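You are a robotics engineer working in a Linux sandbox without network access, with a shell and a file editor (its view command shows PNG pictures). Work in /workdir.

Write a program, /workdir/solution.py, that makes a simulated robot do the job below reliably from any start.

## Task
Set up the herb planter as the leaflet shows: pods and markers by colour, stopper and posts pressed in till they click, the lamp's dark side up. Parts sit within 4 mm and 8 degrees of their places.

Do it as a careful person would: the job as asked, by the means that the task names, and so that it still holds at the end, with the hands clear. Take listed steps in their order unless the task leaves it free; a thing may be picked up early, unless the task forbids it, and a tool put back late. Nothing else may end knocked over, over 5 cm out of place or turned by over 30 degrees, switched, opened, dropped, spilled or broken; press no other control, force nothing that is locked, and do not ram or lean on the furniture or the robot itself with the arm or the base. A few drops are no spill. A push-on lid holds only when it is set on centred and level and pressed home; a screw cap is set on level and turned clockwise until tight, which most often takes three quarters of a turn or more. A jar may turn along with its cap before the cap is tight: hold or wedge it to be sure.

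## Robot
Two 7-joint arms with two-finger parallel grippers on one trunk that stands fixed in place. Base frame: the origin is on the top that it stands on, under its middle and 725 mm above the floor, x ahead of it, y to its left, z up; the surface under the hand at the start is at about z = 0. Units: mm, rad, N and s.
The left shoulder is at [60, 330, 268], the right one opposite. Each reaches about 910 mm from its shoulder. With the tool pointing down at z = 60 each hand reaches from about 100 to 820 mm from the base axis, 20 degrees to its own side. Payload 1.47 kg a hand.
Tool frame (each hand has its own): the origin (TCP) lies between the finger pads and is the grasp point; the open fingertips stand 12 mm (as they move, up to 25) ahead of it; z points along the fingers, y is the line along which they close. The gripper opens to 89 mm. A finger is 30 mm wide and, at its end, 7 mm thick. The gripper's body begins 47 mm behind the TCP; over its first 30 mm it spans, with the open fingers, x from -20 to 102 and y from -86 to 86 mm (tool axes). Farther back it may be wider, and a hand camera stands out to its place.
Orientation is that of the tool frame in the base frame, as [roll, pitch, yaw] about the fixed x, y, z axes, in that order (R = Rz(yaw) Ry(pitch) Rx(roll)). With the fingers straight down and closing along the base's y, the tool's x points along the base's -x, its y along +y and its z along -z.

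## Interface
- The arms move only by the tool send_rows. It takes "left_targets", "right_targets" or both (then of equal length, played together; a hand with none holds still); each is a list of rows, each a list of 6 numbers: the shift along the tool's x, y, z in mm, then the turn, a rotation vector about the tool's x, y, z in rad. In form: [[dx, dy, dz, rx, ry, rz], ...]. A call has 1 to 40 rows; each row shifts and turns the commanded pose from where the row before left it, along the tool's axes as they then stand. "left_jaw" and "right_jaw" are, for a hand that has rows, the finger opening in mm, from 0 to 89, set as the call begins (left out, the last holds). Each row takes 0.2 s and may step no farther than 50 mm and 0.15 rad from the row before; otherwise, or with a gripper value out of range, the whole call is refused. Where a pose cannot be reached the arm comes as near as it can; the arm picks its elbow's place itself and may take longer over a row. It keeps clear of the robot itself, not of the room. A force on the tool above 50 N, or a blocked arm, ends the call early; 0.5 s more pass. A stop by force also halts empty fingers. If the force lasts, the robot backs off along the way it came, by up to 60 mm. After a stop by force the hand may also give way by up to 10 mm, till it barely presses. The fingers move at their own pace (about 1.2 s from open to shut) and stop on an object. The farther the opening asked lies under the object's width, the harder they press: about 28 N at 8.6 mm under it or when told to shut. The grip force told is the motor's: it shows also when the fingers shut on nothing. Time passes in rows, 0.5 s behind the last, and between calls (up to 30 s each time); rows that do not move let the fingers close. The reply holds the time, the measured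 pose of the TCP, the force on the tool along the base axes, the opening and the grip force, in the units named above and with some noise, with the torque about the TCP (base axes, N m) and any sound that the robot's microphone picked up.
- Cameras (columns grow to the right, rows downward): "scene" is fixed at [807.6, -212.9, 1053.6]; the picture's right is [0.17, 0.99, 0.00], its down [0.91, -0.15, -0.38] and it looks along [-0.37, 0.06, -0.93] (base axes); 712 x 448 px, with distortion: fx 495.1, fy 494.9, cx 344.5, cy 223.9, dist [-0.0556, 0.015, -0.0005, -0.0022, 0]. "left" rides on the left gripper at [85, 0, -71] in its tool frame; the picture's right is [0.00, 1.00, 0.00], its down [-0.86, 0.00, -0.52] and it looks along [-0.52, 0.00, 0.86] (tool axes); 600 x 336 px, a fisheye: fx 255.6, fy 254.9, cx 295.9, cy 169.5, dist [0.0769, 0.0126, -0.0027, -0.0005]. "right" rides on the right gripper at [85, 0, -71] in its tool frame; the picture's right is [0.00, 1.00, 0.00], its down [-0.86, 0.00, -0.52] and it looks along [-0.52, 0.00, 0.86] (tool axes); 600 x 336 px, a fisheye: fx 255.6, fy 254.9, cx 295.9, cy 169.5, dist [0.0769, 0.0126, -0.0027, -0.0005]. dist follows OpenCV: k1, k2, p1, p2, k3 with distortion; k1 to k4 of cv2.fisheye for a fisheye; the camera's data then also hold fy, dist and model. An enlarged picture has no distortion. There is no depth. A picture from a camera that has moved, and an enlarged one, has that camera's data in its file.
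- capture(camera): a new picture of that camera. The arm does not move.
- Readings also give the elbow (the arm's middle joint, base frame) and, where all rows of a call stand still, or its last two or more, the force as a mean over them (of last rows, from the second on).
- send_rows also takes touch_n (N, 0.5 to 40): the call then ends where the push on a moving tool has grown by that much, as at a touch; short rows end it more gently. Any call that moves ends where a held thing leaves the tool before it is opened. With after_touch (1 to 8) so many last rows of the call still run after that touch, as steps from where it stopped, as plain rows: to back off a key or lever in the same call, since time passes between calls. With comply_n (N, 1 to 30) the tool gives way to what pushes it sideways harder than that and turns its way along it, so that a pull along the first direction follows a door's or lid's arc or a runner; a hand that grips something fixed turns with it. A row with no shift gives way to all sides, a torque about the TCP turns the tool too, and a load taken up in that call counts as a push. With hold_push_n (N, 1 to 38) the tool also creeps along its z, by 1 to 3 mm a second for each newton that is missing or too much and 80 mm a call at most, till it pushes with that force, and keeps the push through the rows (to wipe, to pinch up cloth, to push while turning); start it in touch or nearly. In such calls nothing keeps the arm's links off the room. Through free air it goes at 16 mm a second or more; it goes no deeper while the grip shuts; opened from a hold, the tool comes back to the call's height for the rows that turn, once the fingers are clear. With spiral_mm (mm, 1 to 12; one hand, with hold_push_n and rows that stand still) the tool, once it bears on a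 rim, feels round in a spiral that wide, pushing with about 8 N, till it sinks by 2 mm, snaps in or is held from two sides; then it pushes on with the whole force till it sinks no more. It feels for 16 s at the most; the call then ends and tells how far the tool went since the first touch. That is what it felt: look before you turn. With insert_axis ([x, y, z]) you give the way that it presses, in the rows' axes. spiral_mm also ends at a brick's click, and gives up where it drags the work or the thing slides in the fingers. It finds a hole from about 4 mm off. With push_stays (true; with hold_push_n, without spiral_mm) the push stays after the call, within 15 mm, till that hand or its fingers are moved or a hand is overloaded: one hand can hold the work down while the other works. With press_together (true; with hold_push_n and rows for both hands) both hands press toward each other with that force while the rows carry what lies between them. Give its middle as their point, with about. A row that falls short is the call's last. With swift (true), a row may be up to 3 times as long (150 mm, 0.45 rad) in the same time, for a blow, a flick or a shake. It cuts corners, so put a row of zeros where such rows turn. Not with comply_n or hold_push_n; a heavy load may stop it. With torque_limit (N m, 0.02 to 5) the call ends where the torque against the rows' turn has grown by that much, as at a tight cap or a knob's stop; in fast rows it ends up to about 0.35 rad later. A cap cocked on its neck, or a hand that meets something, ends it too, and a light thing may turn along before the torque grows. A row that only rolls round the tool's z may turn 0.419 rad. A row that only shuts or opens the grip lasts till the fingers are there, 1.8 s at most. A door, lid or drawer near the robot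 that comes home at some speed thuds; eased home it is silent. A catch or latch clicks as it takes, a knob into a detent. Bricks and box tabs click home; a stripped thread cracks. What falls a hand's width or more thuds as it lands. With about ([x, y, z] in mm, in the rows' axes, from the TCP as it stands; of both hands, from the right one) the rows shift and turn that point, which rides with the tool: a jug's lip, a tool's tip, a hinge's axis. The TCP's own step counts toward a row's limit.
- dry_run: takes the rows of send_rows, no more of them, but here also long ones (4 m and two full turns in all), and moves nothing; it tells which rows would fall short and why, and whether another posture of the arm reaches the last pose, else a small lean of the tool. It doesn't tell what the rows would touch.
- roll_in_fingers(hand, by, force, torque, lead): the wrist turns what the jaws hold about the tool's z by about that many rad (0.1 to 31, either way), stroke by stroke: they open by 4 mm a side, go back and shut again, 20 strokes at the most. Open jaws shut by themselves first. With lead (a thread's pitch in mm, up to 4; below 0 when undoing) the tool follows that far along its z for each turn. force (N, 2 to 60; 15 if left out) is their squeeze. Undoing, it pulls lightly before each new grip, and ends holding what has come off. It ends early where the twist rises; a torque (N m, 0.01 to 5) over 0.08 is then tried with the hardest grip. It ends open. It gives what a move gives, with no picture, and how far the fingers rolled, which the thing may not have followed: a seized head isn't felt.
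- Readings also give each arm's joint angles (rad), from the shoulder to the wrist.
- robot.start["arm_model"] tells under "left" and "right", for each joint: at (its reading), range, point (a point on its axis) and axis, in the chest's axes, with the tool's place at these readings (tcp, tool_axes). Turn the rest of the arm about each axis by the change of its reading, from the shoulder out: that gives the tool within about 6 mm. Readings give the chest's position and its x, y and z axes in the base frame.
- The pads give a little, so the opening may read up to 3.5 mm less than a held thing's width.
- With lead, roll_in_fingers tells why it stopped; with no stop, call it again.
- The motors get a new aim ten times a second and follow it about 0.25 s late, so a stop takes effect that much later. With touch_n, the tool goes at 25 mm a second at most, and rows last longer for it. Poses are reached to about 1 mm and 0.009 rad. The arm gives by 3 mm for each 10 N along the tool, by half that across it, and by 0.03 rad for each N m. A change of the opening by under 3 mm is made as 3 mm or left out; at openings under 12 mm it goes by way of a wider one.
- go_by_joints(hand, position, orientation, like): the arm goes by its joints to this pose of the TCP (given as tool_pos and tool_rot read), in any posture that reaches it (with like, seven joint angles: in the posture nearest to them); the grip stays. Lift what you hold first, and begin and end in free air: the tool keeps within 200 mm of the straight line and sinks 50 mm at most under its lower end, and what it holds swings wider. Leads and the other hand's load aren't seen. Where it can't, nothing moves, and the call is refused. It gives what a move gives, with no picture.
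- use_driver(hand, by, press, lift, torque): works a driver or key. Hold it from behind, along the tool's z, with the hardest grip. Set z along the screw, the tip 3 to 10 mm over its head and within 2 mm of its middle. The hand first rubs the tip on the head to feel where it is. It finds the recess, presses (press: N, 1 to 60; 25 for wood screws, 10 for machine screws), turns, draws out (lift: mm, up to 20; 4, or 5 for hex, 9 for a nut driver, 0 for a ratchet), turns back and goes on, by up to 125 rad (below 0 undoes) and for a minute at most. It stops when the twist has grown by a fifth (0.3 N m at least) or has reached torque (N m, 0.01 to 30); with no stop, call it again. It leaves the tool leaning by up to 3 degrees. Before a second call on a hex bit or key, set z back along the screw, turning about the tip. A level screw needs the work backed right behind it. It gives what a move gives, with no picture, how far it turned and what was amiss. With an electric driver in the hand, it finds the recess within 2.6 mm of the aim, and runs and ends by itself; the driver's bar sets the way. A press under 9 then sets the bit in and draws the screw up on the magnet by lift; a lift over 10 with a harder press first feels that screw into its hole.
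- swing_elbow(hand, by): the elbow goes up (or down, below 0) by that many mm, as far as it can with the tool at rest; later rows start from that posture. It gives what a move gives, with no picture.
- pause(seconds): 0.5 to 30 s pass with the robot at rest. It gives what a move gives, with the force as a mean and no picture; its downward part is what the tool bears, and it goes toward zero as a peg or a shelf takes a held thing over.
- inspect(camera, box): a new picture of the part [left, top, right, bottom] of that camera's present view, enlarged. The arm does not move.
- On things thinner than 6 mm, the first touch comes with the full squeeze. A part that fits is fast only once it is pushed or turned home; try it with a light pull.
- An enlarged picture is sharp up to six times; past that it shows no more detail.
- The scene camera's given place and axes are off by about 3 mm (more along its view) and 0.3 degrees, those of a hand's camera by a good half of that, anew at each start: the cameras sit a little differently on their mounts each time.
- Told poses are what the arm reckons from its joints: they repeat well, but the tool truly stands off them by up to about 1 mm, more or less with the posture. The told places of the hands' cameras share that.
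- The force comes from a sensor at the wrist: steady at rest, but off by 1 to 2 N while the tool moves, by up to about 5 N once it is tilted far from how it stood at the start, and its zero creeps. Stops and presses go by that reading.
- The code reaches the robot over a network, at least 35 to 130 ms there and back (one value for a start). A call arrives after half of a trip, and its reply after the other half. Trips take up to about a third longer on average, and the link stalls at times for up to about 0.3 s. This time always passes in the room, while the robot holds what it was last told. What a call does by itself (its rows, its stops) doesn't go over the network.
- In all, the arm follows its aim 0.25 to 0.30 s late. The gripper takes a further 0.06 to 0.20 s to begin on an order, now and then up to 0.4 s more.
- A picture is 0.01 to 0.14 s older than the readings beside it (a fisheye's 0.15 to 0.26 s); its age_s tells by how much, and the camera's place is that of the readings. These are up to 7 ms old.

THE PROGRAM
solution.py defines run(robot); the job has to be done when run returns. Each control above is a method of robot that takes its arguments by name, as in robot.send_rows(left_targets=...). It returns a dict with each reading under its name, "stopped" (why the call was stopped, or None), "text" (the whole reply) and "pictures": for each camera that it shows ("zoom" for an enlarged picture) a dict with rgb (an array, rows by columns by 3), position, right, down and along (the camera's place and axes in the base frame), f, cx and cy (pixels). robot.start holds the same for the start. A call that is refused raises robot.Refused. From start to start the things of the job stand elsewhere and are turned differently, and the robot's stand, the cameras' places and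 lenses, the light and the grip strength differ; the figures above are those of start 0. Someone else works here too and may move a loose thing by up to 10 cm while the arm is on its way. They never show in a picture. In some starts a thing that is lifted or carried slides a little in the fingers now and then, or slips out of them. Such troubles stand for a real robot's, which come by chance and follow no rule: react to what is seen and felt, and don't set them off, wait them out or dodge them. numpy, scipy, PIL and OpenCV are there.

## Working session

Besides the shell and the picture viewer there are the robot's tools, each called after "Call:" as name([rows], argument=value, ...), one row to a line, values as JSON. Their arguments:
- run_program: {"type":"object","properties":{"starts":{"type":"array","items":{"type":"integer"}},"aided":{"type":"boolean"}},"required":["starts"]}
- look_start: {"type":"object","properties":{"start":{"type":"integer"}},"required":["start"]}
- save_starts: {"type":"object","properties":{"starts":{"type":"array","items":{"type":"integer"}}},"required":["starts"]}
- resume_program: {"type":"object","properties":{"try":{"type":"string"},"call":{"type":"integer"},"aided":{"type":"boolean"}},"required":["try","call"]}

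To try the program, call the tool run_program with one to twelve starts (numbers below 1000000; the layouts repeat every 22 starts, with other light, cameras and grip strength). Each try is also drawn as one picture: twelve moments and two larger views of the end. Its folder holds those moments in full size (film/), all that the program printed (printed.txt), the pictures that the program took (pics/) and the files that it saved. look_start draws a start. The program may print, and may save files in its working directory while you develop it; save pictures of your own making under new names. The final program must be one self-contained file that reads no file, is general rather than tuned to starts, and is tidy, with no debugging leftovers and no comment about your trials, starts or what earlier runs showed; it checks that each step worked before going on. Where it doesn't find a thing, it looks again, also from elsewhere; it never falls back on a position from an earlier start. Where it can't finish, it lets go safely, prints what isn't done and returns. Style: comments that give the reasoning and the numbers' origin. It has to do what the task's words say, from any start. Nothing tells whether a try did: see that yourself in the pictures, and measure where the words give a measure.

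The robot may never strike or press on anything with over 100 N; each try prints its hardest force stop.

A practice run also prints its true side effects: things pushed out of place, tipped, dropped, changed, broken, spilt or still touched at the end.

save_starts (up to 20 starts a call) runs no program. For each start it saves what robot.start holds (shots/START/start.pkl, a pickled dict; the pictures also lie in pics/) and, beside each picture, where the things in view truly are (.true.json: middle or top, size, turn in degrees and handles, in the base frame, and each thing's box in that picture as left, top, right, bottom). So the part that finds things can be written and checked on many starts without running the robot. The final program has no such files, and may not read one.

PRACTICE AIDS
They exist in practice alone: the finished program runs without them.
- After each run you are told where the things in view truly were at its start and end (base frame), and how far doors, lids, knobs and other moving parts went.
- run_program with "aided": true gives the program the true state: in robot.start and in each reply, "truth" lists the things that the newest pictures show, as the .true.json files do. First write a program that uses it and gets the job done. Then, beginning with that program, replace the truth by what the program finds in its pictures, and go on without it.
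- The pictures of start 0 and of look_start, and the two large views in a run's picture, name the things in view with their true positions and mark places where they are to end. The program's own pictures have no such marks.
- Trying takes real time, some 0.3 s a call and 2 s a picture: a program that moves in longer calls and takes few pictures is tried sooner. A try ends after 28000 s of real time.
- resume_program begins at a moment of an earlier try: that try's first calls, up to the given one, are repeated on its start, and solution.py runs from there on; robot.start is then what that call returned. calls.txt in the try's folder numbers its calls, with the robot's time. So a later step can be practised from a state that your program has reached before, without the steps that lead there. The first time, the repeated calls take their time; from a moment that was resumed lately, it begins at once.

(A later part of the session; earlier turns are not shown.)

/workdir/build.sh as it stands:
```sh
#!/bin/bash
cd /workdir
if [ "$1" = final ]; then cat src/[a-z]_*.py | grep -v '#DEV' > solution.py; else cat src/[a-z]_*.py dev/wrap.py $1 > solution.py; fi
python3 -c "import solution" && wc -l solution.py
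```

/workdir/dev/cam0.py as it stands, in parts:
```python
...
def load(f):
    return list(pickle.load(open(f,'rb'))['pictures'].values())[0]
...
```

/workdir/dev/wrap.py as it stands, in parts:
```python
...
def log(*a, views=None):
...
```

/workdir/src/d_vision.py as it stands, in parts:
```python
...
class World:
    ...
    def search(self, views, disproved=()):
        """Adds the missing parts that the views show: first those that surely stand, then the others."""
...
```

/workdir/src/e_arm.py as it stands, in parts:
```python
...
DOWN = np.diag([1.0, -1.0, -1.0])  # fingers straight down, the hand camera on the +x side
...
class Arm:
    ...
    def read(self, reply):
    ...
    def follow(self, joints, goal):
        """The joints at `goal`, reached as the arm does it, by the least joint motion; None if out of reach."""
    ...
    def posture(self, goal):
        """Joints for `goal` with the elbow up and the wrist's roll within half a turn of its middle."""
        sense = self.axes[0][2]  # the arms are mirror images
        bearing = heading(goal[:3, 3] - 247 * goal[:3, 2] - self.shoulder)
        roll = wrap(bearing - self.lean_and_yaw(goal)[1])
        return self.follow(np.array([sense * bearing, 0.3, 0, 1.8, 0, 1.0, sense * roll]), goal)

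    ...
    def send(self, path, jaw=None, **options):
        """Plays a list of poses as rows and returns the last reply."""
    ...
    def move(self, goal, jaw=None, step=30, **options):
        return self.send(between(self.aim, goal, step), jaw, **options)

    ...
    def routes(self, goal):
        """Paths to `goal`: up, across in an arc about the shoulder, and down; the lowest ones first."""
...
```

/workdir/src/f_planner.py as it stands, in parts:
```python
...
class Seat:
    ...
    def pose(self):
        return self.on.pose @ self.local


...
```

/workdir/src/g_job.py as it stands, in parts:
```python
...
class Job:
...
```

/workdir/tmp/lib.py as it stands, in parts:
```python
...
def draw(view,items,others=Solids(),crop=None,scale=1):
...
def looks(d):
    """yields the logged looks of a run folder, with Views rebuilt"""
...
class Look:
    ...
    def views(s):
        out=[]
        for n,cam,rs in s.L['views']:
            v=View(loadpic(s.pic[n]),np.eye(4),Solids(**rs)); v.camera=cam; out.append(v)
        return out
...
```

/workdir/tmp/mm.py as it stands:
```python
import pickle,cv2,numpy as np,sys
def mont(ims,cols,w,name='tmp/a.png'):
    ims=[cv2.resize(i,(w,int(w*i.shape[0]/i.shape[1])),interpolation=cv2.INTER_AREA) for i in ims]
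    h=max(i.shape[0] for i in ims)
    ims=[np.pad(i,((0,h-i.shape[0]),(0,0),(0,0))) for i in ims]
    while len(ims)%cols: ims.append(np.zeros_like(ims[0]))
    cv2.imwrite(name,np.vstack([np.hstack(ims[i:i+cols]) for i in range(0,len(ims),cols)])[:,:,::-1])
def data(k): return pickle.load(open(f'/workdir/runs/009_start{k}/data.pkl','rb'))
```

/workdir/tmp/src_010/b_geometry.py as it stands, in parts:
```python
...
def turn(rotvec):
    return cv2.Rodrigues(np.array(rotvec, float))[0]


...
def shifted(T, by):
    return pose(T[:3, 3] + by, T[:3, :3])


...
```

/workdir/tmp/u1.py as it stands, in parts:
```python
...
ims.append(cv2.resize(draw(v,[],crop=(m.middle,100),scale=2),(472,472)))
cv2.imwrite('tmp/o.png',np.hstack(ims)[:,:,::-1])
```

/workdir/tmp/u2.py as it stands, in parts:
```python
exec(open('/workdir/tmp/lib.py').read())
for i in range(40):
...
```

Call:
run_program(starts=[0,3,6,7,9,17,18,20], aided=true)

```text
start 0: the program ran to its end; ended at 954 s after 593 calls; force stops 0; side effects: none; picture: runs/011_start0/film.png
truly, at the start (base frame, mm): herb planter middle [481.0, -156.0, 42.0], turned 135.0 degrees; seed basket middle [692.0, -337.0, 34.0], turned 168.0 degrees; green seed pod middle [622.0, -363.0, 36.0], turned 163.0 degrees; seedling dome middle [474.0, 12.0, 31.0], turned 73.0 degrees; green herb marker middle [174.0, -38.0, 52.0], turned 135.0 degrees; seed basket middle [666.0, -527.0, 21.0], turned 48.0 degrees; purple seed pod middle [286.0, -36.0, 36.0], turned 103.0 degrees; seedling dome middle [306.0, 127.0, 31.0], turned 134.0 degrees; purple herb marker middle [262.0, 49.0, 52.0], turned 135.0 degrees; seed basket middle [544.0, -424.0, 34.0], turned 135.0 degrees; red seed pod middle [658.0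, -216.0, 36.0], turned 73.0 degrees; seedling dome middle [374.0, 80.0, 31.0], turned -28.0 degrees; red herb marker middle [218.0, 6.0, 52.0], turned 135.0 degrees; grow lamp middle [396.0, -240.0, 59.0], turned 135.0 degrees; filler stopper middle [230.0, -53.0, 22.0], turned 135.0 degrees; lamp post middle [502.0, -389.0, 79.0], turned 135.0 degrees
truly, at the end (base frame, mm): herb planter middle [481.0, -156.0, 42.0], turned 135.0 degrees; seed basket middle [540.0, -197.0, 62.0], turned -174.0 degrees; green seed pod middle [541.0, -197.0, 68.0], turned 179.0 degrees; seedling dome middle [539.0, -197.0, 91.0], turned 39.0 degrees; green herb marker middle [484.0, -202.0, 80.0], turned -45.0 degrees; seed basket middle [441.0, -97.0, 62.0], turned 117.0 degrees; purple seed pod middle [490.0, -147.0, 68.0], turned 86.0 degrees; seedling dome middle [490.0, -147.0, 91.0], turned 26.0 degrees; purple herb marker middle [435.0, -152.0, 80.0], turned -45.0 degrees; seed basket middle [490.0, -146.0, 62.0], turned -151.0 degrees; red seed pod middle [441.0, -96.0, 68.0], turned 104.0 degrees; seedling dome middle [441.0, -97.0, 91.0], turned -98.0 degrees; red herb marker middle [385.0, -101.0, 80.0], turned -45.0 degrees; grow lamp middle [466.0, -171.0, 167.0], turned 135.0 degrees; filler stopper middle [587.0, -231.0, 74.0], turned 169.0 degrees; lamp post middle [560.0, -266.0, 107.0], turned 146.0 degrees
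Setback: the left hand fell short of its aim.
Setback: the left hand fell short of its aim.
Setback: no free path for the right hand.
The planter is set up.

start 3: the program ran to its end; ended at 1119 s after 720 calls; force stops 0; side effects: none; picture: runs/011_start3/film.png
truly, at the start (base frame, mm): herb planter middle [501.0, -34.0, 42.0], turned 92.0 degrees; seed basket middle [405.0, -424.0, 22.0], turned 168.0 degrees; green seed pod middle [459.0, -266.0, 36.0], turned 89.0 degrees; seedling dome middle [343.0, -70.0, 28.0], turned -13.0 degrees; green herb marker middle [406.0, 270.0, 52.0], turned 89.0 degrees; seed basket middle [484.0, -428.0, 22.0], turned -20.0 degrees; purple seed pod middle [446.0, 166.0, 36.0], turned 61.0 degrees; seedling dome middle [541.0, 189.0, 31.0], turned -23.0 degrees; purple herb marker middle [530.0, 268.0, 52.0], turned 89.0 degrees; seed basket middle [349.0, -284.0, 34.0], turned 68.0 degrees; red seed pod middle [619.0, -201.0, 36.0], turned 42.0 degrees; seedling dome middle [629.0, 25.0, 31.0], turned 153.0 degrees; red herb marker middle [468.0, 269.0, 52.0], turned 89.0 degrees; grow lamp middle [414.0, -30.0, 59.0], turned 89.0 degrees; filler stopper middle [434.0, 220.0, 22.0], turned 89.0 degrees; lamp post middle [380.0, -209.0, 79.0], turned 89.0 degrees
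truly, at the end (base frame, mm): herb planter middle [502.0, -34.0, 42.0], turned 92.0 degrees; seed basket middle [515.0, -33.0, 62.0], turned -136.0 degrees; green seed pod middle [518.0, -102.0, 68.0], turned 111.0 degrees; seedling dome middle [512.0, 36.0, 91.0], turned -118.0 degrees; green herb marker middle [474.0, -55.0, 83.0], turned -93.0 degrees; seed basket middle [517.0, -102.0, 62.0], turned 45.0 degrees; purple seed pod middle [515.0, -32.0, 68.0], turned -72.0 degrees; seedling dome middle [514.0, -32.0, 91.0], turned -45.0 degrees; purple herb marker middle [530.0, 268.0, 52.0], turned 89.0 degrees; seed basket middle [512.0, 37.0, 62.0], turned 89.0 degrees; red seed pod middle [511.0, 37.0, 68.0], turned 57.0 degrees; seedling dome middle [516.0, -103.0, 91.0], turned 161.0 degrees; red herb marker middle [468.0, 269.0, 52.0], turned 89.0 degrees; grow lamp middle [414.0, -30.0, 59.0], turned 89.0 degrees; filler stopper middle [434.0, 220.0, 22.0], turned 89.0 degrees; lamp post middle [380.0, -209.0, 79.0], turned 89.0 degrees
Setback: the basket is not between the fingers.
Setback: the green marker does not sit right.
Setback: the green marker does not sit right.
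Setback: the green marker does not sit right.
Setback: no green marker is to be found.
Setback: no green marker is to be found.
Setback: no green marker is to be found.
Setback: no green marker is to be found.
Not done: green marker, purple marker, red marker, stopper, post, post, lamp.

start 6: the program ran to its end; ended at 1114 s after 679 calls; force stops 0; side effects: none; picture: runs/011_start6/film.png
truly, at the start (base frame, mm): herb planter middle [552.0, -156.0, 42.0], turned 135.0 degrees; seed basket middle [779.0, -313.0, 34.0], turned -91.0 degrees; green seed pod middle [668.0, -371.0, 36.0], turned 135.0 degrees; seedling dome middle [511.0, 20.0, 31.0], turned -61.0 degrees; green herb marker middle [245.0, -38.0, 52.0], turned 135.0 degrees; seed basket middle [815.0, -412.0, 22.0], turned 166.0 degrees; purple seed pod middle [352.0, -27.0, 36.0], turned 87.0 degrees; seedling dome middle [453.0, 111.0, 31.0], turned -17.0 degrees; purple herb marker middle [332.0, 49.0, 52.0], turned 135.0 degrees; seed basket middle [439.0, -292.0, 34.0], turned -142.0 degrees; red seed pod middle [686.0, -304.0, 36.0], turned 135.0 degrees; seedling dome middle [658.0, -101.0, 31.0], turned 137.0 degrees; red herb marker middle [288.0, 6.0, 52.0], turned 135.0 degrees; grow lamp middle [467.0, -240.0, 59.0], turned 135.0 degrees; filler stopper middle [301.0, -53.0, 22.0], turned 135.0 degrees; lamp post middle [573.0, -389.0, 79.0], turned 135.0 degrees
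truly, at the end (base frame, mm): herb planter middle [552.0, -156.0, 42.0], turned 135.0 degrees; seed basket middle [561.0, -146.0, 62.0], turned -57.0 degrees; green seed pod middle [610.0, -197.0, 68.0], turned 157.0 degrees; seedling dome middle [609.0, -197.0, 91.0], turned -95.0 degrees; green herb marker middle [555.0, -201.0, 80.0], turned -45.0 degrees; seed basket middle [511.0, -97.0, 62.0], turned -161.0 degrees; purple seed pod middle [561.0, -147.0, 68.0], turned 68.0 degrees; seedling dome middle [561.0, -147.0, 91.0], turned -84.0 degrees; purple herb marker middle [506.0, -153.0, 80.0], turned -45.0 degrees; seed basket middle [609.0, -197.0, 62.0], turned -172.0 degrees; red seed pod middle [511.0, -96.0, 68.0], turned -170.0 degrees; seedling dome middle [512.0, -97.0, 91.0], turned 105.0 degrees; red herb marker middle [455.0, -103.0, 80.0], turned -33.0 degrees; grow lamp middle [467.0, -240.0, 59.0], turned 135.0 degrees; filler stopper middle [301.0, -53.0, 22.0], turned 135.0 degrees; lamp post middle [573.0, -389.0, 79.0], turned 135.0 degrees
Setback: the red marker does not sit right.
Setback: no red marker is to be found.
Setback: the red marker is no longer where it was.
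Setback: no red marker is to be found.
Setback: the left hand fell short of its aim.
Setback: no red marker is to be found.
Setback: no red marker is to be found.
Not done: red marker, stopper, post, post, lamp.

start 7: the program ran to its end; ended at 1120 s after 655 calls; force stops 0; side effects: utility door leaf was changed; picture: runs/011_start7/film.png
truly, at the start (base frame, mm): herb planter middle [533.0, -32.0, 42.0], turned 90.0 degrees; seed basket middle [572.0, -349.0, 34.0], turned -68.0 degrees; green seed pod middle [452.0, -262.0, 36.0], turned 46.0 degrees; seedling dome middle [650.0, -18.0, 31.0], turned -129.0 degrees; green herb marker middle [396.0, 267.0, 52.0], turned 90.0 degrees; seed basket middle [427.0, -435.0, 22.0], turned 111.0 degrees; purple seed pod middle [461.0, 168.0, 36.0], turned 90.0 degrees; seedling dome middle [539.0, 166.0, 31.0], turned -17.0 degrees; purple herb marker middle [520.0, 268.0, 52.0], turned 90.0 degrees; seed basket middle [389.0, -268.0, 34.0], turned 90.0 degrees; red seed pod middle [583.0, -218.0, 36.0], turned -62.0 degrees; seedling dome middle [662.0, 68.0, 28.0], turned -162.0 degrees; red herb marker middle [458.0, 267.0, 52.0], turned 90.0 degrees; grow lamp middle [413.0, -33.0, 59.0], turned 90.0 degrees; filler stopper middle [426.0, 217.0, 22.0], turned 90.0 degrees; lamp post middle [384.0, -213.0, 79.0], turned 90.0 degrees
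truly, at the end (base frame, mm): herb planter middle [533.0, -32.0, 42.0], turned 90.0 degrees; seed basket middle [546.0, -101.0, 62.0], turned -21.0 degrees; green seed pod middle [546.0, -101.0, 68.0], turned 63.0 degrees; seedling dome middle [546.0, -102.0, 91.0], turned -107.0 degrees; green herb marker middle [502.0, -71.0, 83.0], turned -88.0 degrees; seed basket middle [546.0, -31.0, 62.0], turned 144.0 degrees; purple seed pod middle [546.0, -31.0, 68.0], turned 102.0 degrees; seedling dome middle [545.0, -32.0, 91.0], turned -1.0 degrees; purple herb marker middle [520.0, 268.0, 52.0], turned 90.0 degrees; seed basket middle [545.0, 39.0, 62.0], turned 63.0 degrees; red seed pod middle [545.0, 40.0, 68.0], turned -119.0 degrees; seedling dome middle [546.0, 40.0, 91.0], turned 150.0 degrees; red herb marker middle [458.0, 267.0, 52.0], turned 90.0 degrees; grow lamp middle [413.0, -33.0, 59.0], turned 90.0 degrees; filler stopper middle [426.0, 217.0, 22.0], turned 90.0 degrees; lamp post middle [384.0, -213.0, 79.0], turned 90.0 degrees
Setback: the green marker does not sit right.
Setback: the right hand fell short of its aim.
Setback: the right hand was stopped on its way.
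Setback: the right hand was stopped on its way.
Setback: the right hand fell short of its aim.
Setback: no green marker is to be found.
Setback: no green marker is to be found.
Not done: green marker, purple marker, red marker, stopper, post, post, lamp.

start 9: the program ran to its end; ended at 239 s after 158 calls; force stops 0; side effects: none; picture: runs/011_start9/film.png
truly, at the start (base frame, mm): herb planter middle [552.0, -156.0, 42.0], turned 135.0 degrees; seed basket middle [676.0, -563.0, 22.0], turned 147.0 degrees; green seed pod middle [668.0, -371.0, 36.0], turned 135.0 degrees; seedling dome middle [589.0, -8.0, 27.0], turned -147.0 degrees; green herb marker middle [245.0, -38.0, 52.0], turned 135.0 degrees; seed basket middle [768.0, -366.0, 34.0], turned -158.0 degrees; purple seed pod middle [361.0, -64.0, 36.0], turned 135.0 degrees; seedling dome middle [649.0, -65.0, 27.0], turned -57.0 degrees; purple herb marker middle [332.0, 49.0, 52.0], turned 135.0 degrees; seed basket middle [377.0, -301.0, 22.0], turned 135.0 degrees; red seed pod middle [704.0, -332.0, 36.0], turned 121.0 degrees; seedling dome middle [409.0, 100.0, 31.0], turned 174.0 degrees; red herb marker middle [288.0, 6.0, 52.0], turned 135.0 degrees; grow lamp middle [467.0, -240.0, 59.0], turned 135.0 degrees; filler stopper middle [301.0, -53.0, 22.0], turned 135.0 degrees; lamp post middle [573.0, -389.0, 79.0], turned 135.0 degrees
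truly, at the end (base frame, mm): herb planter middle [552.0, -156.0, 42.0], turned 135.0 degrees; seed basket middle [610.0, -197.0, 62.0], turned -176.0 degrees; green seed pod middle [668.0, -371.0, 36.0], turned 135.0 degrees; seedling dome middle [589.0, -8.0, 27.0], turned -147.0 degrees; green herb marker middle [245.0, -38.0, 52.0], turned 135.0 degrees; seed basket middle [561.0, -146.0, 62.0], turned -121.0 degrees; purple seed pod middle [361.0, -64.0, 36.0], turned 135.0 degrees; seedling dome middle [649.0, -65.0, 27.0], turned -57.0 degrees; purple herb marker middle [332.0, 49.0, 52.0], turned 135.0 degrees; seed basket middle [511.0, -97.0, 62.0], turned -75.0 degrees; red seed pod middle [704.0, -332.0, 36.0], turned 121.0 degrees; seedling dome middle [409.0, 100.0, 31.0], turned 174.0 degrees; red herb marker middle [289.0, 6.0, 52.0], turned 135.0 degrees; grow lamp middle [467.0, -240.0, 59.0], turned 135.0 degrees; filler stopper middle [301.0, -53.0, 22.0], turned 135.0 degrees; lamp post middle [573.0, -389.0, 79.0], turned 135.0 degrees
Setback: no free path for the left hand.
Setback: no free path for the left hand.
Setback: no free path for the left hand.
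Setback: no free path for the left hand.
Setback: no free path for the left hand.
Setback: no free path for the left hand.
Setback: no free path for the left hand.
Setback: no free path for the left hand.
Setback: no free path for the left hand.
Setback: no free path for the left hand.
Setback: no free path for the left hand.
Setback: no free path for the left hand.
Setback: no free path for the left hand.
Setback: no free path for the left hand.
Not done: green pod, purple pod, red pod, dome, dome, dome, green marker, purple marker, red marker, stopper, post, post, lamp.

start 17: the program ran to its end; ended at 311 s after 197 calls; force stops 0; side effects: none; picture: runs/011_start17/film.png
truly, at the start (base frame, mm): herb planter middle [530.0, 0.0, 42.0], turned 90.0 degrees; seed basket middle [496.0, -361.0, 27.0], turned -14.0 degrees; green seed pod middle [460.0, -235.0, 36.0], turned 90.0 degrees; seedling dome middle [371.0, -45.0, 31.0], turned -89.0 degrees; green herb marker middle [396.0, 300.0, 52.0], turned 90.0 degrees; seed basket middle [326.0, -307.0, 22.0], turned -104.0 degrees; purple seed pod middle [460.0, 200.0, 36.0], turned 90.0 degrees; seedling dome middle [624.0, 283.0, 31.0], turned -77.0 degrees; purple herb marker middle [520.0, 300.0, 52.0], turned 90.0 degrees; seed basket middle [301.0, -100.0, 22.0], turned 80.0 degrees; red seed pod middle [563.0, -224.0, 36.0], turned 128.0 degrees; seedling dome middle [660.0, 127.0, 28.0], turned -48.0 degrees; red herb marker middle [458.0, 300.0, 52.0], turned 90.0 degrees; grow lamp middle [410.0, 0.0, 59.0], turned 90.0 degrees; filler stopper middle [425.0, 250.0, 22.0], turned 90.0 degrees; lamp post middle [380.0, -180.0, 79.0], turned 90.0 degrees
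truly, at the end (base frame, mm): herb planter middle [530.0, 0.0, 42.0], turned 90.0 degrees; seed basket middle [542.0, 0.0, 62.0], turned 105.0 degrees; green seed pod middle [460.0, -235.0, 36.0], turned 90.0 degrees; seedling dome middle [371.0, -45.0, 31.0], turned -89.0 degrees; green herb marker middle [396.0, 300.0, 52.0], turned 90.0 degrees; seed basket middle [542.0, -69.0, 62.0], turned -74.0 degrees; purple seed pod middle [460.0, 200.0, 36.0], turned 90.0 degrees; seedling dome middle [624.0, 283.0, 31.0], turned -77.0 degrees; purple herb marker middle [520.0, 300.0, 52.0], turned 90.0 degrees; seed basket middle [543.0, 70.0, 81.0], turned -28.0 degrees; red seed pod middle [563.0, -224.0, 36.0], turned 128.0 degrees; seedling dome middle [660.0, 128.0, 28.0], turned -48.0 degrees; red herb marker middle [458.0, 300.0, 52.0], turned 90.0 degrees; grow lamp middle [410.0, 0.0, 59.0], turned 90.0 degrees; filler stopper middle [425.0, 250.0, 22.0], turned 90.0 degrees; lamp post middle [380.0, -180.0, 79.0], turned 90.0 degrees
Setback: no free path for the left hand.
Setback: no free path for the left hand.
Setback: no free path for the left hand.
Setback: no free path for the left hand.
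Setback: no free path for the left hand.
Setback: no free path for the left hand.
Setback: no free path for the left hand.
Setback: no free path for the left hand.
Setback: no free path for the left hand.
Setback: no free path for the left hand.
Setback: no free path for the left hand.
Setback: no free path for the left hand.
Setback: no free path for the left hand.
Setback: no free path for the left hand.
Not done: basket, green pod, purple pod, red pod, dome, dome, dome, green marker, purple marker, red marker, stopper, post, post, lamp.

start 18: the program ran to its end; ended at 154 s after 95 calls; force stops 0; side effects: none; picture: runs/011_start18/film.png
truly, at the start (base frame, mm): herb planter middle [540.0, 236.0, 42.0], turned 178.0 degrees; seed basket middle [832.0, 177.0, 34.0], turned -14.0 degrees; green seed pod middle [772.0, 156.0, 36.0], turned 178.0 degrees; seedling dome middle [479.0, 63.0, 31.0], turned -91.0 degrees; green herb marker middle [235.0, 114.0, 52.0], turned 178.0 degrees; seed basket middle [908.0, 228.0, 22.0], turned -26.0 degrees; purple seed pod middle [355.0, 153.0, 36.0], turned 75.0 degrees; seedling dome middle [217.0, 334.0, 31.0], turned 17.0 degrees; purple herb marker middle [240.0, 238.0, 52.0], turned 178.0 degrees; seed basket middle [567.0, 3.0, 22.0], turned 1.0 degrees; red seed pod middle [759.0, 266.0, 36.0], turned -139.0 degrees; seedling dome middle [533.0, 352.0, 31.0], turned -24.0 degrees; red herb marker middle [237.0, 176.0, 52.0], turned 178.0 degrees; grow lamp middle [535.0, 116.0, 59.0], turned 178.0 degrees; filler stopper middle [286.0, 141.0, 22.0], turned 178.0 degrees; lamp post middle [714.0, 78.0, 79.0], turned 178.0 degrees
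truly, at the end (base frame, mm): herb planter middle [540.0, 236.0, 42.0], turned 178.0 degrees; seed basket middle [610.0, 245.0, 62.0], turned -15.0 degrees; green seed pod middle [772.0, 156.0, 36.0], turned 178.0 degrees; seedling dome middle [479.0, 63.0, 31.0], turned -91.0 degrees; green herb marker middle [235.0, 114.0, 52.0], turned 178.0 degrees; seed basket middle [540.0, 248.0, 62.0], turned -18.0 degrees; purple seed pod middle [355.0, 153.0, 36.0], turned 75.0 degrees; seedling dome middle [217.0, 334.0, 31.0], turned 17.0 degrees; purple herb marker middle [240.0, 238.0, 52.0], turned 178.0 degrees; seed basket middle [567.0, 3.0, 22.0], turned 1.0 degrees; red seed pod middle [759.0, 266.0, 36.0], turned -139.0 degrees; seedling dome middle [533.0, 352.0, 31.0], turned -24.0 degrees; red herb marker middle [237.0, 176.0, 52.0], turned 178.0 degrees; grow lamp middle [535.0, 116.0, 59.0], turned 178.0 degrees; filler stopper middle [286.0, 141.0, 22.0], turned 178.0 degrees; lamp post middle [714.0, 78.0, 79.0], turned 178.0 degrees
Setback: no free path for the left hand.
Setback: no free path for the left hand.
Setback: no free path for the left hand.
Setback: no free path for the left hand.
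Setback: no free path for the left hand.
Setback: no free path for the left hand.
Setback: no free path for the left hand.
Setback: no free path for the left hand.
Setback: no free path for the left hand.
Setback: no free path for the left hand.
Setback: no free path for the left hand.
Setback: no free path for the left hand.
Setback: no free path for the left hand.
Setback: no free path for the left hand.
Not done: basket, green pod, purple pod, red pod, dome, dome, dome, green marker, purple marker, red marker, stopper, post, post, lamp.

start 20: the program ran to its end; ended at 1099 s after 717 calls; force stops 0; side effects: none; picture: runs/011_start20/film.png
truly, at the start (base frame, mm): herb planter middle [529.0, -52.0, 42.0], turned -85.0 degrees; seed basket middle [397.0, -448.0, 22.0], turned 49.0 degrees; green seed pod middle [462.0, -278.0, 36.0], turned 89.0 degrees; seedling dome middle [608.0, 162.0, 31.0], turned -17.0 degrees; green herb marker middle [409.0, 258.0, 52.0], turned 89.0 degrees; seed basket middle [386.0, -346.0, 34.0], turned 89.0 degrees; purple seed pod middle [490.0, 171.0, 36.0], turned 22.0 degrees; seedling dome middle [661.0, 309.0, 25.0], turned -51.0 degrees; purple herb marker middle [533.0, 256.0, 52.0], turned 89.0 degrees; seed basket middle [597.0, -313.0, 34.0], turned 14.0 degrees; red seed pod middle [516.0, -270.0, 36.0], turned -173.0 degrees; seedling dome middle [656.0, -46.0, 31.0], turned -161.0 degrees; red herb marker middle [471.0, 257.0, 52.0], turned 89.0 degrees; grow lamp middle [417.0, -42.0, 59.0], turned 89.0 degrees; filler stopper middle [437.0, 208.0, 22.0], turned 89.0 degrees; lamp post middle [383.0, -221.0, 79.0], turned 89.0 degrees
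truly, at the end (base frame, mm): herb planter middle [529.0, -52.0, 42.0], turned -85.0 degrees; seed basket middle [515.0, -52.0, 62.0], turned 80.0 degrees; green seed pod middle [512.0, 17.0, 68.0], turned 120.0 degrees; seedling dome middle [518.0, -54.0, 89.0], turned -40.0 degrees; green herb marker middle [557.0, -14.0, 80.0], turned 106.0 degrees; seed basket middle [523.0, -123.0, 62.0], turned 120.0 degrees; purple seed pod middle [515.0, -52.0, 68.0], turned -5.0 degrees; seedling dome middle [523.0, -122.0, 91.0], turned -159.0 degrees; purple herb marker middle [533.0, 256.0, 52.0], turned 89.0 degrees; seed basket middle [512.0, 16.0, 62.0], turned 47.0 degrees; red seed pod middle [524.0, -123.0, 68.0], turned -151.0 degrees; seedling dome middle [511.0, 17.0, 91.0], turned -135.0 degrees; red herb marker middle [471.0, 257.0, 52.0], turned 89.0 degrees; grow lamp middle [417.0, -42.0, 59.0], turned 89.0 degrees; filler stopper middle [437.0, 208.0, 22.0], turned 89.0 degrees; lamp post middle [383.0, -221.0, 79.0], turned 89.0 degrees
Setback: the fingers met something beside the dome.
Setback: the green marker does not sit right.
Setback: the green marker is no longer where it was.
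Setback: no green marker is to be found.
Setback: no green marker is to be found.
Setback: no green marker is to be found.
Setback: the green marker does not sit right.
Setback: no green marker is to be found.
Not done: green marker, purple marker, red marker, stopper, post, post, lamp.
```

```bash
cd /workdir && for k in 0 3 6 7 9 17 18 20; do echo "## $k"; grep -E 'TROUBLE|>>|MOVED|letters|survey|CRASH' runs/011_start$k/log.txt | grep -v 'since the first\|snap' | awk '{k=$3$4$5$6$7$8; if(k!=p)print; p=k}' | cut -c1-170 | head -12; done
```

```text
## 0
37 57s survey basket e1 tilt 73/90; post [ 236. -117. 79.] t0.0 [ 0.96 2.33 -0.15]
126 234s >> left hand out of reach, approached as far as the arm can: row 23 (row 23: the arm would meet the other arm; short by 11.0 mm and 0.017 rad)
126 234s TROUBLE the left hand fell short of its aim
127 235s >> left hand out of reach, approached as far as the arm can: row 1 (row 1: the arm would meet the other arm; short by 18.0 mm and 0.0 rad)
127 235s TROUBLE the left hand fell short of its aim
146 258s TROUBLE no free path for the right hand
370 601s letters 0.56 -0.62 T[-0.7 -0.2 -0. ] tilt 0/0 dyaw -179.9
407 660s letters 0.48 -0.63 T[-0.9 0.5 -0. ] tilt 0/0 dyaw 180.0
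437 709s letters 0.68 -0.62 T[-0.7 -0.4 -0. ] tilt 0/0 dyaw -180.0
## 3
36 52s survey dome e2 tilt 110/27; post [394. 171. 79.] t0.0 [ 0.82 0.24 -0.92]
44 78s TROUBLE the basket is not between the fingers
297 375s letters 0.57 -0.59 T[ 0.3 0.3 -0. ] tilt 0/0 dyaw 179.8
344 448s TROUBLE the green marker does not sit right
361 467s letters 0.61 -0.67 T[ 0.2 -0.7 0.4] tilt 4/4 dyaw 0.5
411 551s TROUBLE the green marker does not sit right
428 570s letters 0.60 -0.69 T[0.5 0.5 0.4] tilt 4/3 dyaw -179.8
481 677s TROUBLE the green marker does not sit right
541 788s TROUBLE no green marker is to be found
## 6
36 57s survey dome e4 tilt 9/0; post [ 308. -118. 79.] t0.0 [0.93 1.22 1.62]
293 408s letters 0.57 -0.63 T[-0.4 -0.2 -0. ] tilt 0/0 dyaw -180.0
330 466s letters 0.50 -0.63 T[ 0.5 -0.5 -0. ] tilt 0/0 dyaw -180.0
369 526s letters 0.69 -0.64 T[-0.4 -0.3 -0. ] tilt 0/0 dyaw -180.0
413 600s TROUBLE the red marker does not sit right
468 712s TROUBLE no red marker is to be found
486 734s TROUBLE the red marker is no longer where it was
541 842s TROUBLE no red marker is to be found
566 888s >> left hand out of reach, approached as far as the arm can: row 27 (row 27: the arm would meet the other arm; short by 27.0 mm and 0.0 rad)
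566 888s TROUBLE the left hand fell short of its aim
622 1000s TROUBLE no red marker is to be found
## 7
37 54s survey dome e11 tilt 10/26; post [387. 168. 79.] t0.0 [-1.98 1.37 -5.68]
290 397s letters 0.55 -0.59 T[ 0.2 0.6 -0. ] tilt 0/0 dyaw -179.8
340 503s TROUBLE the green marker does not sit right
389 602s >> right hand out of reach, approached as far as the arm can: row 29 (row 29: the arm would meet the robot's body; short by 10.0 mm and 0.0 rad)
389 602s TROUBLE the right hand fell short of its aim
438 699s >> the right forearm leant on something, up to 37 N|stopped in row 12 (right hand): the arm was blocked; the commanded pose is now the measured one
438 699s TROUBLE the right hand was stopped on its way
487 791s >> the right upper arm leant on something, up to 20 N|stopped in row 12 (right hand): the arm was blocked; the commanded pose is now the measured one
487 791s TROUBLE the right hand was stopped on its way
536 887s >> right hand out of reach, approached as far as the arm can: row 29 (row 29: the arm would meet the robot's body; short by 10.0 mm and 0.0 rad)
536 887s TROUBLE the right hand fell short of its aim
595 1001s TROUBLE no green marker is to be found
## 9
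36 55s survey dome e1 tilt 16/22; MISSED seed basket [377.0, -301.0, 22.0]; post [ 308. -117. 79.] t0.0; missing basket [1.1 2.22 1.14]
158 239s TROUBLE no free path for the left hand
## 17
34 52s survey basket e6 tilt 23/21; dome e3 tilt 35/26; post [385. 199. 79.] t0.0 [0.1 1.81 0.73]
197 311s TROUBLE no free path for the left hand
## 18
34 53s survey basket e1 tilt 85/90; post [335. 99. 79.] t0.0 [ 0.91 0.59 -1.46]
95 154s TROUBLE no free path for the left hand
## 20
36 53s survey dome e1 tilt 9/0; dome e3 tilt 30/16; post [397. 159. 79.] t0.0 [-2.66 0.23 -0.96]
230 293s TROUBLE the fingers met something beside the dome
264 332s TRUTH MOVED purple seed pod [518.0, -53.0, 68.0] -> [515.0, -52.0, 68.0] 0
310 392s letters 0.55 -0.60 T[-0.5 0.3 0. ] tilt 0/0 dyaw 179.6
362 484s TROUBLE the green marker does not sit right
418 592s TROUBLE the green marker is no longer where it was
476 700s TROUBLE no green marker is to be found
607 915s letters 0.34 -0.67 T[2. 0.6 7.9] tilt 2/3 dyaw 179.4
658 987s TROUBLE the green marker does not sit right
716 1093s TROUBLE no green marker is to be found
```

```bash
cd /workdir && cat > tmp/show.py <<'EOF'
# usage: show.py run_dir:n[:radius] ...   draws logged looks (first view n) around the fit
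exec(open('/workdir/tmp/lib.py').read())
ims=[];cache={}
for a in sys.argv[3:]:
    d,n,*r=a.split(':'); d='runs/'+d.replace('_','_start'); L=cache.setdefault(d,looks(d)); n=int(n)
    l=max([l for l in L if max(v[0] for v in l.L['views'])<=n],key=lambda l:max(v[0] for v in l.L['views']))
    for v in l.views()[:2]:
        f=l.fits[:1]; rad=float(r[0]) if r else 50
        ims.append(draw(v,[(t.shape,t.pose) for t in f] if len(r)<2 else [],crop=(f[0].middle,rad) if f and rad else None))
mont(ims,int(sys.argv[1]),int(sys.argv[2]),'tmp/o.png')
EOF
python3 tmp/show.py 4 260 011_3:297 011_3:361:50:x; for k in 3 6 7 20; do echo "## $k"; awk '/=====/{b=""} {b=b"\n"$0} /marker does not sit/{print b; exit}' runs/011_start$k/log.txt | grep -v 'planter\|letters\|plan\|elbow' | cut -c1-190 | tail -n +4| head -12; done
```

```text
## 3
301 380s measure green marker s0.69/256 moved [-0.01 0. -0. ] T[ 0.3 0.3 -0. ] tilt 0/0 dyaw -0.2
305 385s last s0.58/86 [0. 0.02 0.29]
306 387s grip 6.00 27.20 [-0.1 0.7 0. ]
310 395s load s0.60/68 T[ 0.1 -0.5 -0.9] tilt 0/0 dyaw 179.7 | slid s0.78/68 [-3.1 -0.23 25.46] 0.27
313 398s load s0.82/60 T[ 0.7 -4.4 -25.2] tilt 0/15 dyaw -179.5 | slid s0.81/60 [ 1.36 -0.33 -2.24] 0.01
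319 405s down 0.00 5.07 True [0. 1.1 0.4] T[ 1. -4.1 -25.7] tilt 0/15 dyaw -179.8
321 414s >> the left tool went since the first touch: [0.7, 7.6, -7.1]|stopped in row 2 (left hand): it sank and bears again, or is held from two sides; the commanded pose is now the measure
321 414s spiral -1.73 [-0.1 0. 1.2] [ 5.78 -0.75 -1.73]
328 421s check s0.33/47 [0.01 0.15 4.77] 0.12 T[ -0.7 -10.4 -24.8] tilt 0/17 dyaw 180.0
334 431s check s0.08/102 [0.14 0.25 2.65] 0.03 T[ -0.7 -10.4 -24.8] tilt 0/17 dyaw 180.0
337 436s fingerpress 26.40 [-0.1 0.4 -0.1]
344 448s check s0.82/102 [-1.51 -1.6 0.26] 0.20 T[ 1.3 -1.4 0.2] tilt 0/4 dyaw -169.0
## 6
372 531s measure red marker s0.70/255 moved [-0.07 -0.07 -0. ] T[-0.5 -0.4 -0. ] tilt 0/0 dyaw 0.1
377 537s last s0.55/86 [ 0.1 -0.11 0.21]
378 538s grip 6.10 27.10 [0.3 0.1 0.4]
382 547s load s0.63/70 T[ 0.5 -0. -0.2] tilt 0/0 dyaw -179.8 | slid s0.81/57 [-2.49 0.3 25.1 ] 0.27
385 550s load s0.78/63 T[ 3.5 -3.1 -25.2] tilt 0/16 dyaw -179.7 | slid s0.79/39 [ 1.3 0.02 -11.1 ] 0.21
388 555s down 0.00 5.90 True [0.3 0.2 0.5] T[ 3.2 -3.2 -25. ] tilt 0/16 dyaw -179.7
390 565s >> the right tool went since the first touch: [-5.7, 2.1, -6.9]|stopped in row 2 (right hand): it sank and bears again, or is held from two sides; the commanded pose is now the meas
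390 565s spiral -0.90 [0.7 0.5 1.2] [ 5.77 0.41 -0.9 ]
397 572s check s0.41/64 [ 0.1 0.52 19.67] 0.06 T[ 8.3 -6.7 -25. ] tilt 0/17 dyaw -179.9
403 582s check s0.08/102 [ 0.29 -0.46 1.2 ] 0.14 T[ 8.3 -6.7 -25. ] tilt 0/17 dyaw -179.9
406 586s fingerpress 26.41 [0.1 0.1 0.1]
413 600s check s0.10/103 [2.42 0.17 0.9 ] 0.20 T[ 6.3 -4.7 -23. ] tilt 0/12 dyaw -179.9
## 7
294 403s measure green marker s0.71/256 moved [-0.05 -0. -0. ] T[ 0.2 0.6 -0. ] tilt 0/0 dyaw 0.2
298 408s last s0.60/86 [0.14 0.6 0.21]
299 409s grip 5.90 27.60 [-0.2 -0.1 0.1]
303 419s load s0.61/68 T[0.2 1. 3.9] tilt 0/0 dyaw -179.7 | slid s0.79/77 [-0.72 -0.12 24.95] 0.25
306 422s load s0.78/77 T[ 0.1 -3.5 -20.4] tilt 0/14 dyaw -179.9 | slid s0.78/77 [ 0.29 -0.15 -0.43] 0.01
312 429s down 0.00 10.67 True [-0.5 0.3 0.8] T[ 0.8 -4. -20.2] tilt 0/15 dyaw -179.9
314 448s >> the left tool went since the first touch: [-0.2, 0.2, -1.6]
314 448s spiral 9.16 [-2.1 -3.3 7.9] [-3.33 0.23 9.17]
317 467s >> the left tool went since the first touch: [-3.6, -3.9, -1.3]
317 467s spiral 8.02 [1.5 0.9 7.8] [-8.57 0.74 8.03]
324 474s check s0.93/64 [-0.15 0.03 19.51] 0.02 T[ 1. 4.8 -3. ] tilt 0/78 dyaw 178.2
330 484s check s0.07/99 [-0.25 1.12 -0.09] 0.30 T[ 1. 4.8 -3. ] tilt 0/78 dyaw 178.2
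## 20
313 397s measure green marker s0.68/256 moved [0.09 0.01 0. ] T[-0.4 0.3 0. ] tilt 0/0 dyaw 0.7
320 404s last s0.61/85 [0.28 0.03 0.25]
321 405s grip 5.90 27.00 [0.4 0.2 0.4]
325 410s load s0.61/67 T[-0.3 0.4 0.2] tilt 0/1 dyaw 179.8 | slid s0.78/59 [-0.14 -0.15 20.83] 0.29
328 413s load s0.82/63 T[ 0. -5. -20.3] tilt 0/17 dyaw 179.6 | slid s0.83/63 [-1.13 0.1 1.94] 0.00
334 420s down 0.00 10.48 True [0.2 0.1 1. ] T[ 0. -5.6 -20.3] tilt 0/17 dyaw -179.4
336 430s >> the left tool went since the first touch: [0.3, 8.2, -6.9]|stopped in row 2 (left hand): it sank and bears again, or is held from two sides; the commanded pose is now the measure
336 430s spiral 3.99 [-0.4 -0.9 1.4] [-4.9 0.69 3.99]
339 449s >> the left tool went since the first touch: [-0.3, 0.8, -0.5]
339 449s spiral 3.66 [-1.1 -4.4 8. ] [-4.39 1.87 3.66]
346 456s check s0.46/52 [ 0.14 0.22 19.76] 0.07 T[ -1.2 -12.4 -24.7] tilt 0/20 dyaw -178.4
352 466s check s0.05/93 [ 0.6 -0.17 -2.65] 0.05 T[ -1.2 -12.4 -24.7] tilt 0/20 dyaw -178.4
```

View /workdir/tmp/o.png

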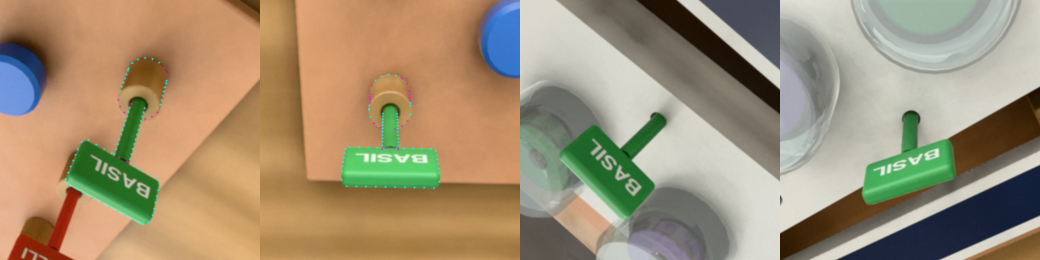

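```bash
cd /workdir && grep -h ' load ' runs/011_start0/log.txt | cut -c1-170 | tail -15; grep -h ' load ' runs/011_start*/log.txt | awk '{print}' | python3 -c "
import sys,re
for l in sys.stdin:
    m=re.search(r'T\[(.*?)\] tilt (\d+)/(\d+)',l)
    if m:
        v=list(map(float,m[1].split()))
        if 2.5<max(map(abs,v))<19 or (abs(int(m[2])-int(m[3]))>2 and max(map(abs,v))<19): print('   OFF',l[:150].strip())
"; python3 tmp/show.py 4 300 011_3:310:55 011_3:313:55 011_3:44:45 011_0:$(grep ' load ' runs/011_start0/log.txt | tail -2 | head -1 | cut -d' ' -f1):75
```

```text
204 376s load s0.75/104 T[-0. 1.2 1. ] tilt 0/1 | slid s0.80/104 [-1.63 0.07 0.16] 0.01
231 424s load s0.70/67 T[-2. 0.3 0.1] tilt 0/0 | slid s0.77/68 [-1.41 0.09 1.31] 0.00
255 454s load s0.63/67 T[-0.7 0. 0.4] tilt 0/1 | slid s0.75/69 [-2.5 0.03 1.83] 0.01
277 481s load s0.70/67 T[-1.7 -0.2 0.4] tilt 0/0 | slid s0.77/68 [-1.51 0.02 1.15] 0.00
304 512s load s0.52/133 T[-0.4 0. -0.2] tilt 0/0 | slid s0.49/133 [ 0.02 -0.06 -0.07] 0.05
328 543s load s0.45/129 T[-0.7 0.1 -0. ] tilt 0/0 | slid s0.36/131 [-10.72 0.07 -9.66] 0.60
351 573s load s0.44/133 T[-0.3 -0. -0.4] tilt 0/1 | slid s0.48/91 [ 3.94 0.02 -1.62] 0.71
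385 624s load s0.66/68 T[-0.7 0. 0.1] tilt 0/0 dyaw 179.8 | slid s0.78/68 [-1.28 0.09 22.27] 0.26
419 680s load s0.65/69 T[-0.4 0.2 -0.3] tilt 0/0 dyaw -179.7 | slid s0.76/66 [-2.63 0.37 17.29] 0.17
452 732s load s0.72/67 T[ 0. -0.1 -0.2] tilt 0/1 dyaw -180.0 | slid s0.84/66 [-2.96 0.19 25.3 ] 0.26
489 816s load s0.45/34 T[ 0.1 0.3 -0. ] tilt 0/0 | slid s0.61/35 [-1.91 0.02 2.51] 0.16
492 819s load s0.62/35 T[-1.6 1.2 -2.8] tilt 0/9 | slid s0.61/35 [-0.13 -0.02 0.21] 0.01
522 862s load s0.83/49 T[-0.3 1. -0.4] tilt 0/0 | slid s0.61/50 [-4.97 0.14 6.19] 0.04
551 901s load s0.78/52 T[-194.8 189.5 45.5] tilt 1/0 | slid s0.75/53 [-0.68 -0.04 1.74] 0.03
580 939s load s0.93/100 T[-1.3 1.3 -0.6] tilt 0/0 dyaw -0.0 | slid s0.94/102 [-2.19 0.02 -0.52] 0.00
   OFF 492 819s load s0.62/35 T[-1.6 1.2 -2.8] tilt 0/9 | slid s0.61/35 [-0.13 -0.02 0.21] 0.01
   OFF 142 221s load s0.64/102 T[0.2 0.5 0.1] tilt 90/86 | slid s0.71/104 [-0.99 0.44 0.62] 0.05
   OFF 172 260s load s0.69/102 T[0.3 0.6 0.1] tilt 0/3 | slid s0.86/102 [3.72 0.28 9.25] 0.47
   OFF 175 263s load s0.86/100 T[ 8.3 -2.6 -5.8] tilt 0/30 | slid s0.87/102 [-4.09 -0.04 -8.4 ] 0.52
   OFF 303 419s load s0.61/68 T[0.2 1. 3.9] tilt 0/0 dyaw -179.7 | slid s0.79/77 [-0.72 -0.12 24.95] 0.25
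```

View /workdir/tmp/o.png

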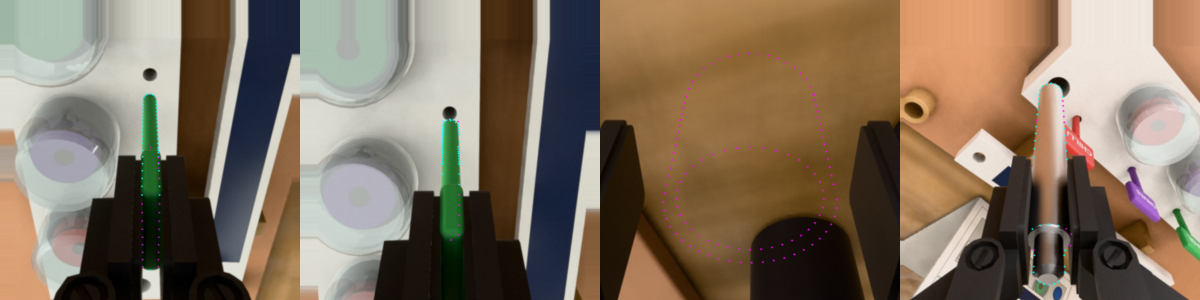

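```bash
cd /workdir && for k in 9 17 18; do echo "## $k"; grep -m1 -B4 TROUBLE runs/011_start$k/log.txt | cut -c1-150; grep elbow runs/011_start$k/log.txt | tail -2; done; echo '## 7'; awk '$1>=380 && $1<=390 || $1>=428 && $1<=440' runs/011_start7/log.txt | cut -c1-130; echo '## 0';  awk '$1>=110 && $1<=147' runs/011_start0/log.txt | cut -c1-130; python3 -c "
import pickle,numpy as np
S=pickle.load(open('shots/0/start.pkl','rb'))
for s in ('left',): print({k:np.round(v,2).tolist() for k,v in S['arm_model'][s].items() if k in('range','at','point')})
"
```

```text
## 9
154 235s planter s0.97/115 [0.13 0.01 0.33] T[-1.8 -0.6 0.8] tilt 0/0 dyaw -0.2
158 239s check s0.89/70 [ 0.04 0.05 -1.13] 0.02 T[-1.7 -1.5 0.7] tilt 0/0
158 239s ===== green pod
158 239s plan right 1.08 [ 668.22 -371.67 66.25] [-0. -0. -1.] 54 direct
158 239s TROUBLE no free path for the left hand
124 194s elbow [ 0.51 -0.9 0.26 2.96 0.24 1.07 0.03] [ 0.76 -0.88 -0. 2.97 -0. 1.05 0.24]
144 227s elbow [ 0.04 0.6 0.57 2.32 -0.45 -0.63 -0.18] [-0.41 1.14 1.38 2.3 0.54 -0.68 -1.54]
## 17
186 299s spiral 15.34 [ 0.5 -0.6 1.5] [-1.94 -8.44 15.33]
189 301s planter s0.98/58 [-0.38 -0.17 0.34] T[-0. 0.3 0.2] tilt 0/0 dyaw 0.1
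193 305s check s0.30/82 [-0.06 0.12 32.3 ] 0.04 T[ -1.2 0.4 -18.8] tilt 0/38
195 310s elbow [ 0.3 1.07 0.77 0.66 2.49 -1.56 -2.93] [ 0.49 0.29 -0. 1.79 0. 1.06 -0.03]
197 311s TROUBLE no free path for the left hand
170 258s elbow [ 0.47 0.41 0.29 2.54 0.6 -0.92 -0.24] [ 0.6 0.13 -0.06 2.38 -2.56 0.45 2.76]
195 310s elbow [ 0.3 1.07 0.77 0.66 2.49 -1.56 -2.93] [ 0.49 0.29 -0. 1.79 0. 1.06 -0.03]
## 18
89 149s down 18.23 18.42 False [-0.4 -1.1 -0.2] T[-0.7 0.3 0.4] tilt 1/1
91 150s planter s0.99/91 [-0.16 0.44 0.08] T[-0.4 -0.1 0.1] tilt 0/0 dyaw -0.1
95 154s check s0.89/75 [-0.24 0.03 -0.02] 0.02 T[ 0. -0.1 0.1] tilt 0/0
95 154s ===== basket
95 154s TROUBLE no free path for the left hand
## 7
380 575s sweep [ 600. -300. 30.] MISSED green herb marker [502.0, -71.0, 83.0]; post [387. 168. 79.] t0.0; missing green marker
384 584s sweep [630. 300. 30.] MISSED green herb marker [502.0, -71.0, 83.0]; post [387. 168. 79.] t0.0; missing green marker
387 588s sweep [660. 0. 30.] MISSED green herb marker [502.0, -71.0, 83.0]; post [387. 168. 79.] t0.0; missing green marker
389 602s >> right hand out of reach, approached as far as the arm can: row 29 (row 29: the arm would meet the robot's body; short 
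389 602s TROUBLE the right hand fell short of its aim
429 677s sweep [ 600. -300. 30.] MISSED green herb marker [502.0, -71.0, 83.0]; post [387. 168. 79.] t0.0; missing green marker
433 685s sweep [630. 300. 30.] MISSED green herb marker [502.0, -71.0, 83.0]; post [387. 168. 79.] t0.0; missing green marker
436 689s sweep [660. 0. 30.] MISSED green herb marker [502.0, -71.0, 83.0]; post [387. 168. 79.] t0.0; missing green marker
438 699s >> the right forearm leant on something, up to 37 N|stopped in row 12 (right hand): the arm was blocked; the commanded po
438 699s TROUBLE the right hand was stopped on its way
## 0
112 202s down 0.00 0.06 True [0.2 0. 0.7] T[-0.5 0.2 -0.1] tilt 90/90
117 211s elbow [ 1.47 -1. -0.13 3.01 -0.13 1.13 -0.12] [ 1.35 -1.01 -0. 3.02 -0. 1.13 -0.22]
121 219s elbow [ 0.91 -1.07 0.46 2.99 0.42 1.21 2.04] [ 1.35 -1.01 -0. 3.02 -0. 1.13 2.39]
123 220s measure basket s0.66/180 moved [-1.09 -0.74 0.38] T[-0.3 -0.5 0.4] tilt 92/90
123 220s plan left 0.72 [ 117.6 -143.31 34.73] [-0.26 0.15 -0.95] 62 STAGE
125 229s elbow [-0.2 -0.29 -0.35 1.89 -0.1 1.53 -0.23] [-0.62 -0.27 0. 1.89 0. 1.53 -0.32]
126 234s >> left hand out of reach, approached as far as the arm can: row 23 (row 23: the arm would meet the other arm; short by 1
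126 234s TROUBLE the left hand fell short of its aim
127 235s >> left hand out of reach, approached as far as the arm can: row 1 (row 1: the arm would meet the other arm; short by 18.
127 235s TROUBLE the left hand fell short of its aim
138 241s again post [ 236. -117. 79.] t0.0
140 249s elbow [ 1.18 -1.01 0.18 3.01 0.17 1.15 -0.36] [ 1.35 -1.02 -0. 3.02 -0. 1.14 -0.22]
144 257s elbow [ 1.12 -1.02 0.24 3.01 0.23 1.15 2.2 ] [ 1.35 -1.02 -0. 3.02 -0. 1.14 2.4 ]
146 258s measure basket s0.66/179 moved [ 0.21 -0.02 -0.41] T[-0.1 -0.5 -0. ] tilt 91/90
146 258s plan right 1.33 [ 120.53 -138.34 42.88] [-0.37 -0.08 -0.93] 62 STAGE
146 258s TROUBLE no free path for the right hand
{'at': [0.52, 0.17, 0.19, 1.45, -0.03, 1.52, -2.43], 'range': [[-3.05, 3.05], [-2.02, 2.06], [-3.05, 3.05], [-0.05, 3.16], [-3.05, 3.05], [-1.66, 3.11], [-3.05, 3.05]], 'point': [[60.0, 330.0, 0.0], [60.0, 330.0, 0.0], [103.8, 304.6, 288.6], [142.7, 270.5, 279.7], [405.4, 45.4, 340.3], [405.4, 45.4, 340.3], [462.7, -4.4, 243.2]]}
```

```bash
cd /workdir && sed -n '437,438p' runs/011_start7/calls.txt | cut -c1-300; cat > dev/x1.py <<'EOF'
def _run(robot):
    J=Job(robot)
    def rpy(R): return [float(np.arctan2(R[2,1],R[2,2])),float(-np.arcsin(R[2,0])),float(np.arctan2(R[1,0],R[0,0]))]
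    def gj(a,T,like=None):
        like=a.posture(T) if like is None else like; j0=a.joints; t0=SPY.t
        try:
            r=robot.go_by_joints(hand=a.side,position=[float(v) for v in T[:3,3]],orientation=rpy(T),like=[float(v) for v in like]); a.read(r); a.aim=T
            log('gj',j0,'->',like,'err',a.joints-like,'dt',SPY.t-t0,(a.tool-T)[:3,3],r['stopped'],[l for l in r['text'].split('\n') if not l.startswith(('left','right','chest','time'))])
        except robot.Refused as e: log('refused',e)
    a=J.arms[0]; b=J.arms[1]
    gj(b,b.rest); gj(a,a.rest)
    rng=np.random.default_rng(0)
    for i in range(7):
        T=pose([rng.uniform(350,650),rng.uniform(-100,400),330],turn(rng.normal(size=3)*[.4,.4,0])@turn(rng.uniform(-2,2)*Z)@DOWN)
        if a.posture(T) is None: continue
        path=next(a.routes(T)); j=a.joints
        for Q in path:
            j=a.follow(j,Q)
            if j is None: break
        if j is None: gj(a,T); continue
        a.send(path); log('rows pred err',a.joints-j)
        gj(a,T)
        a.move(shifted(T,10*Z)); log('   next', (a.tool-a.aim)[:3,3])
EOF
./build.sh dev/x1.py
```

```text
437 695.6 s send_rows
438 699.3 s send_rows
1819 solution.py
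```

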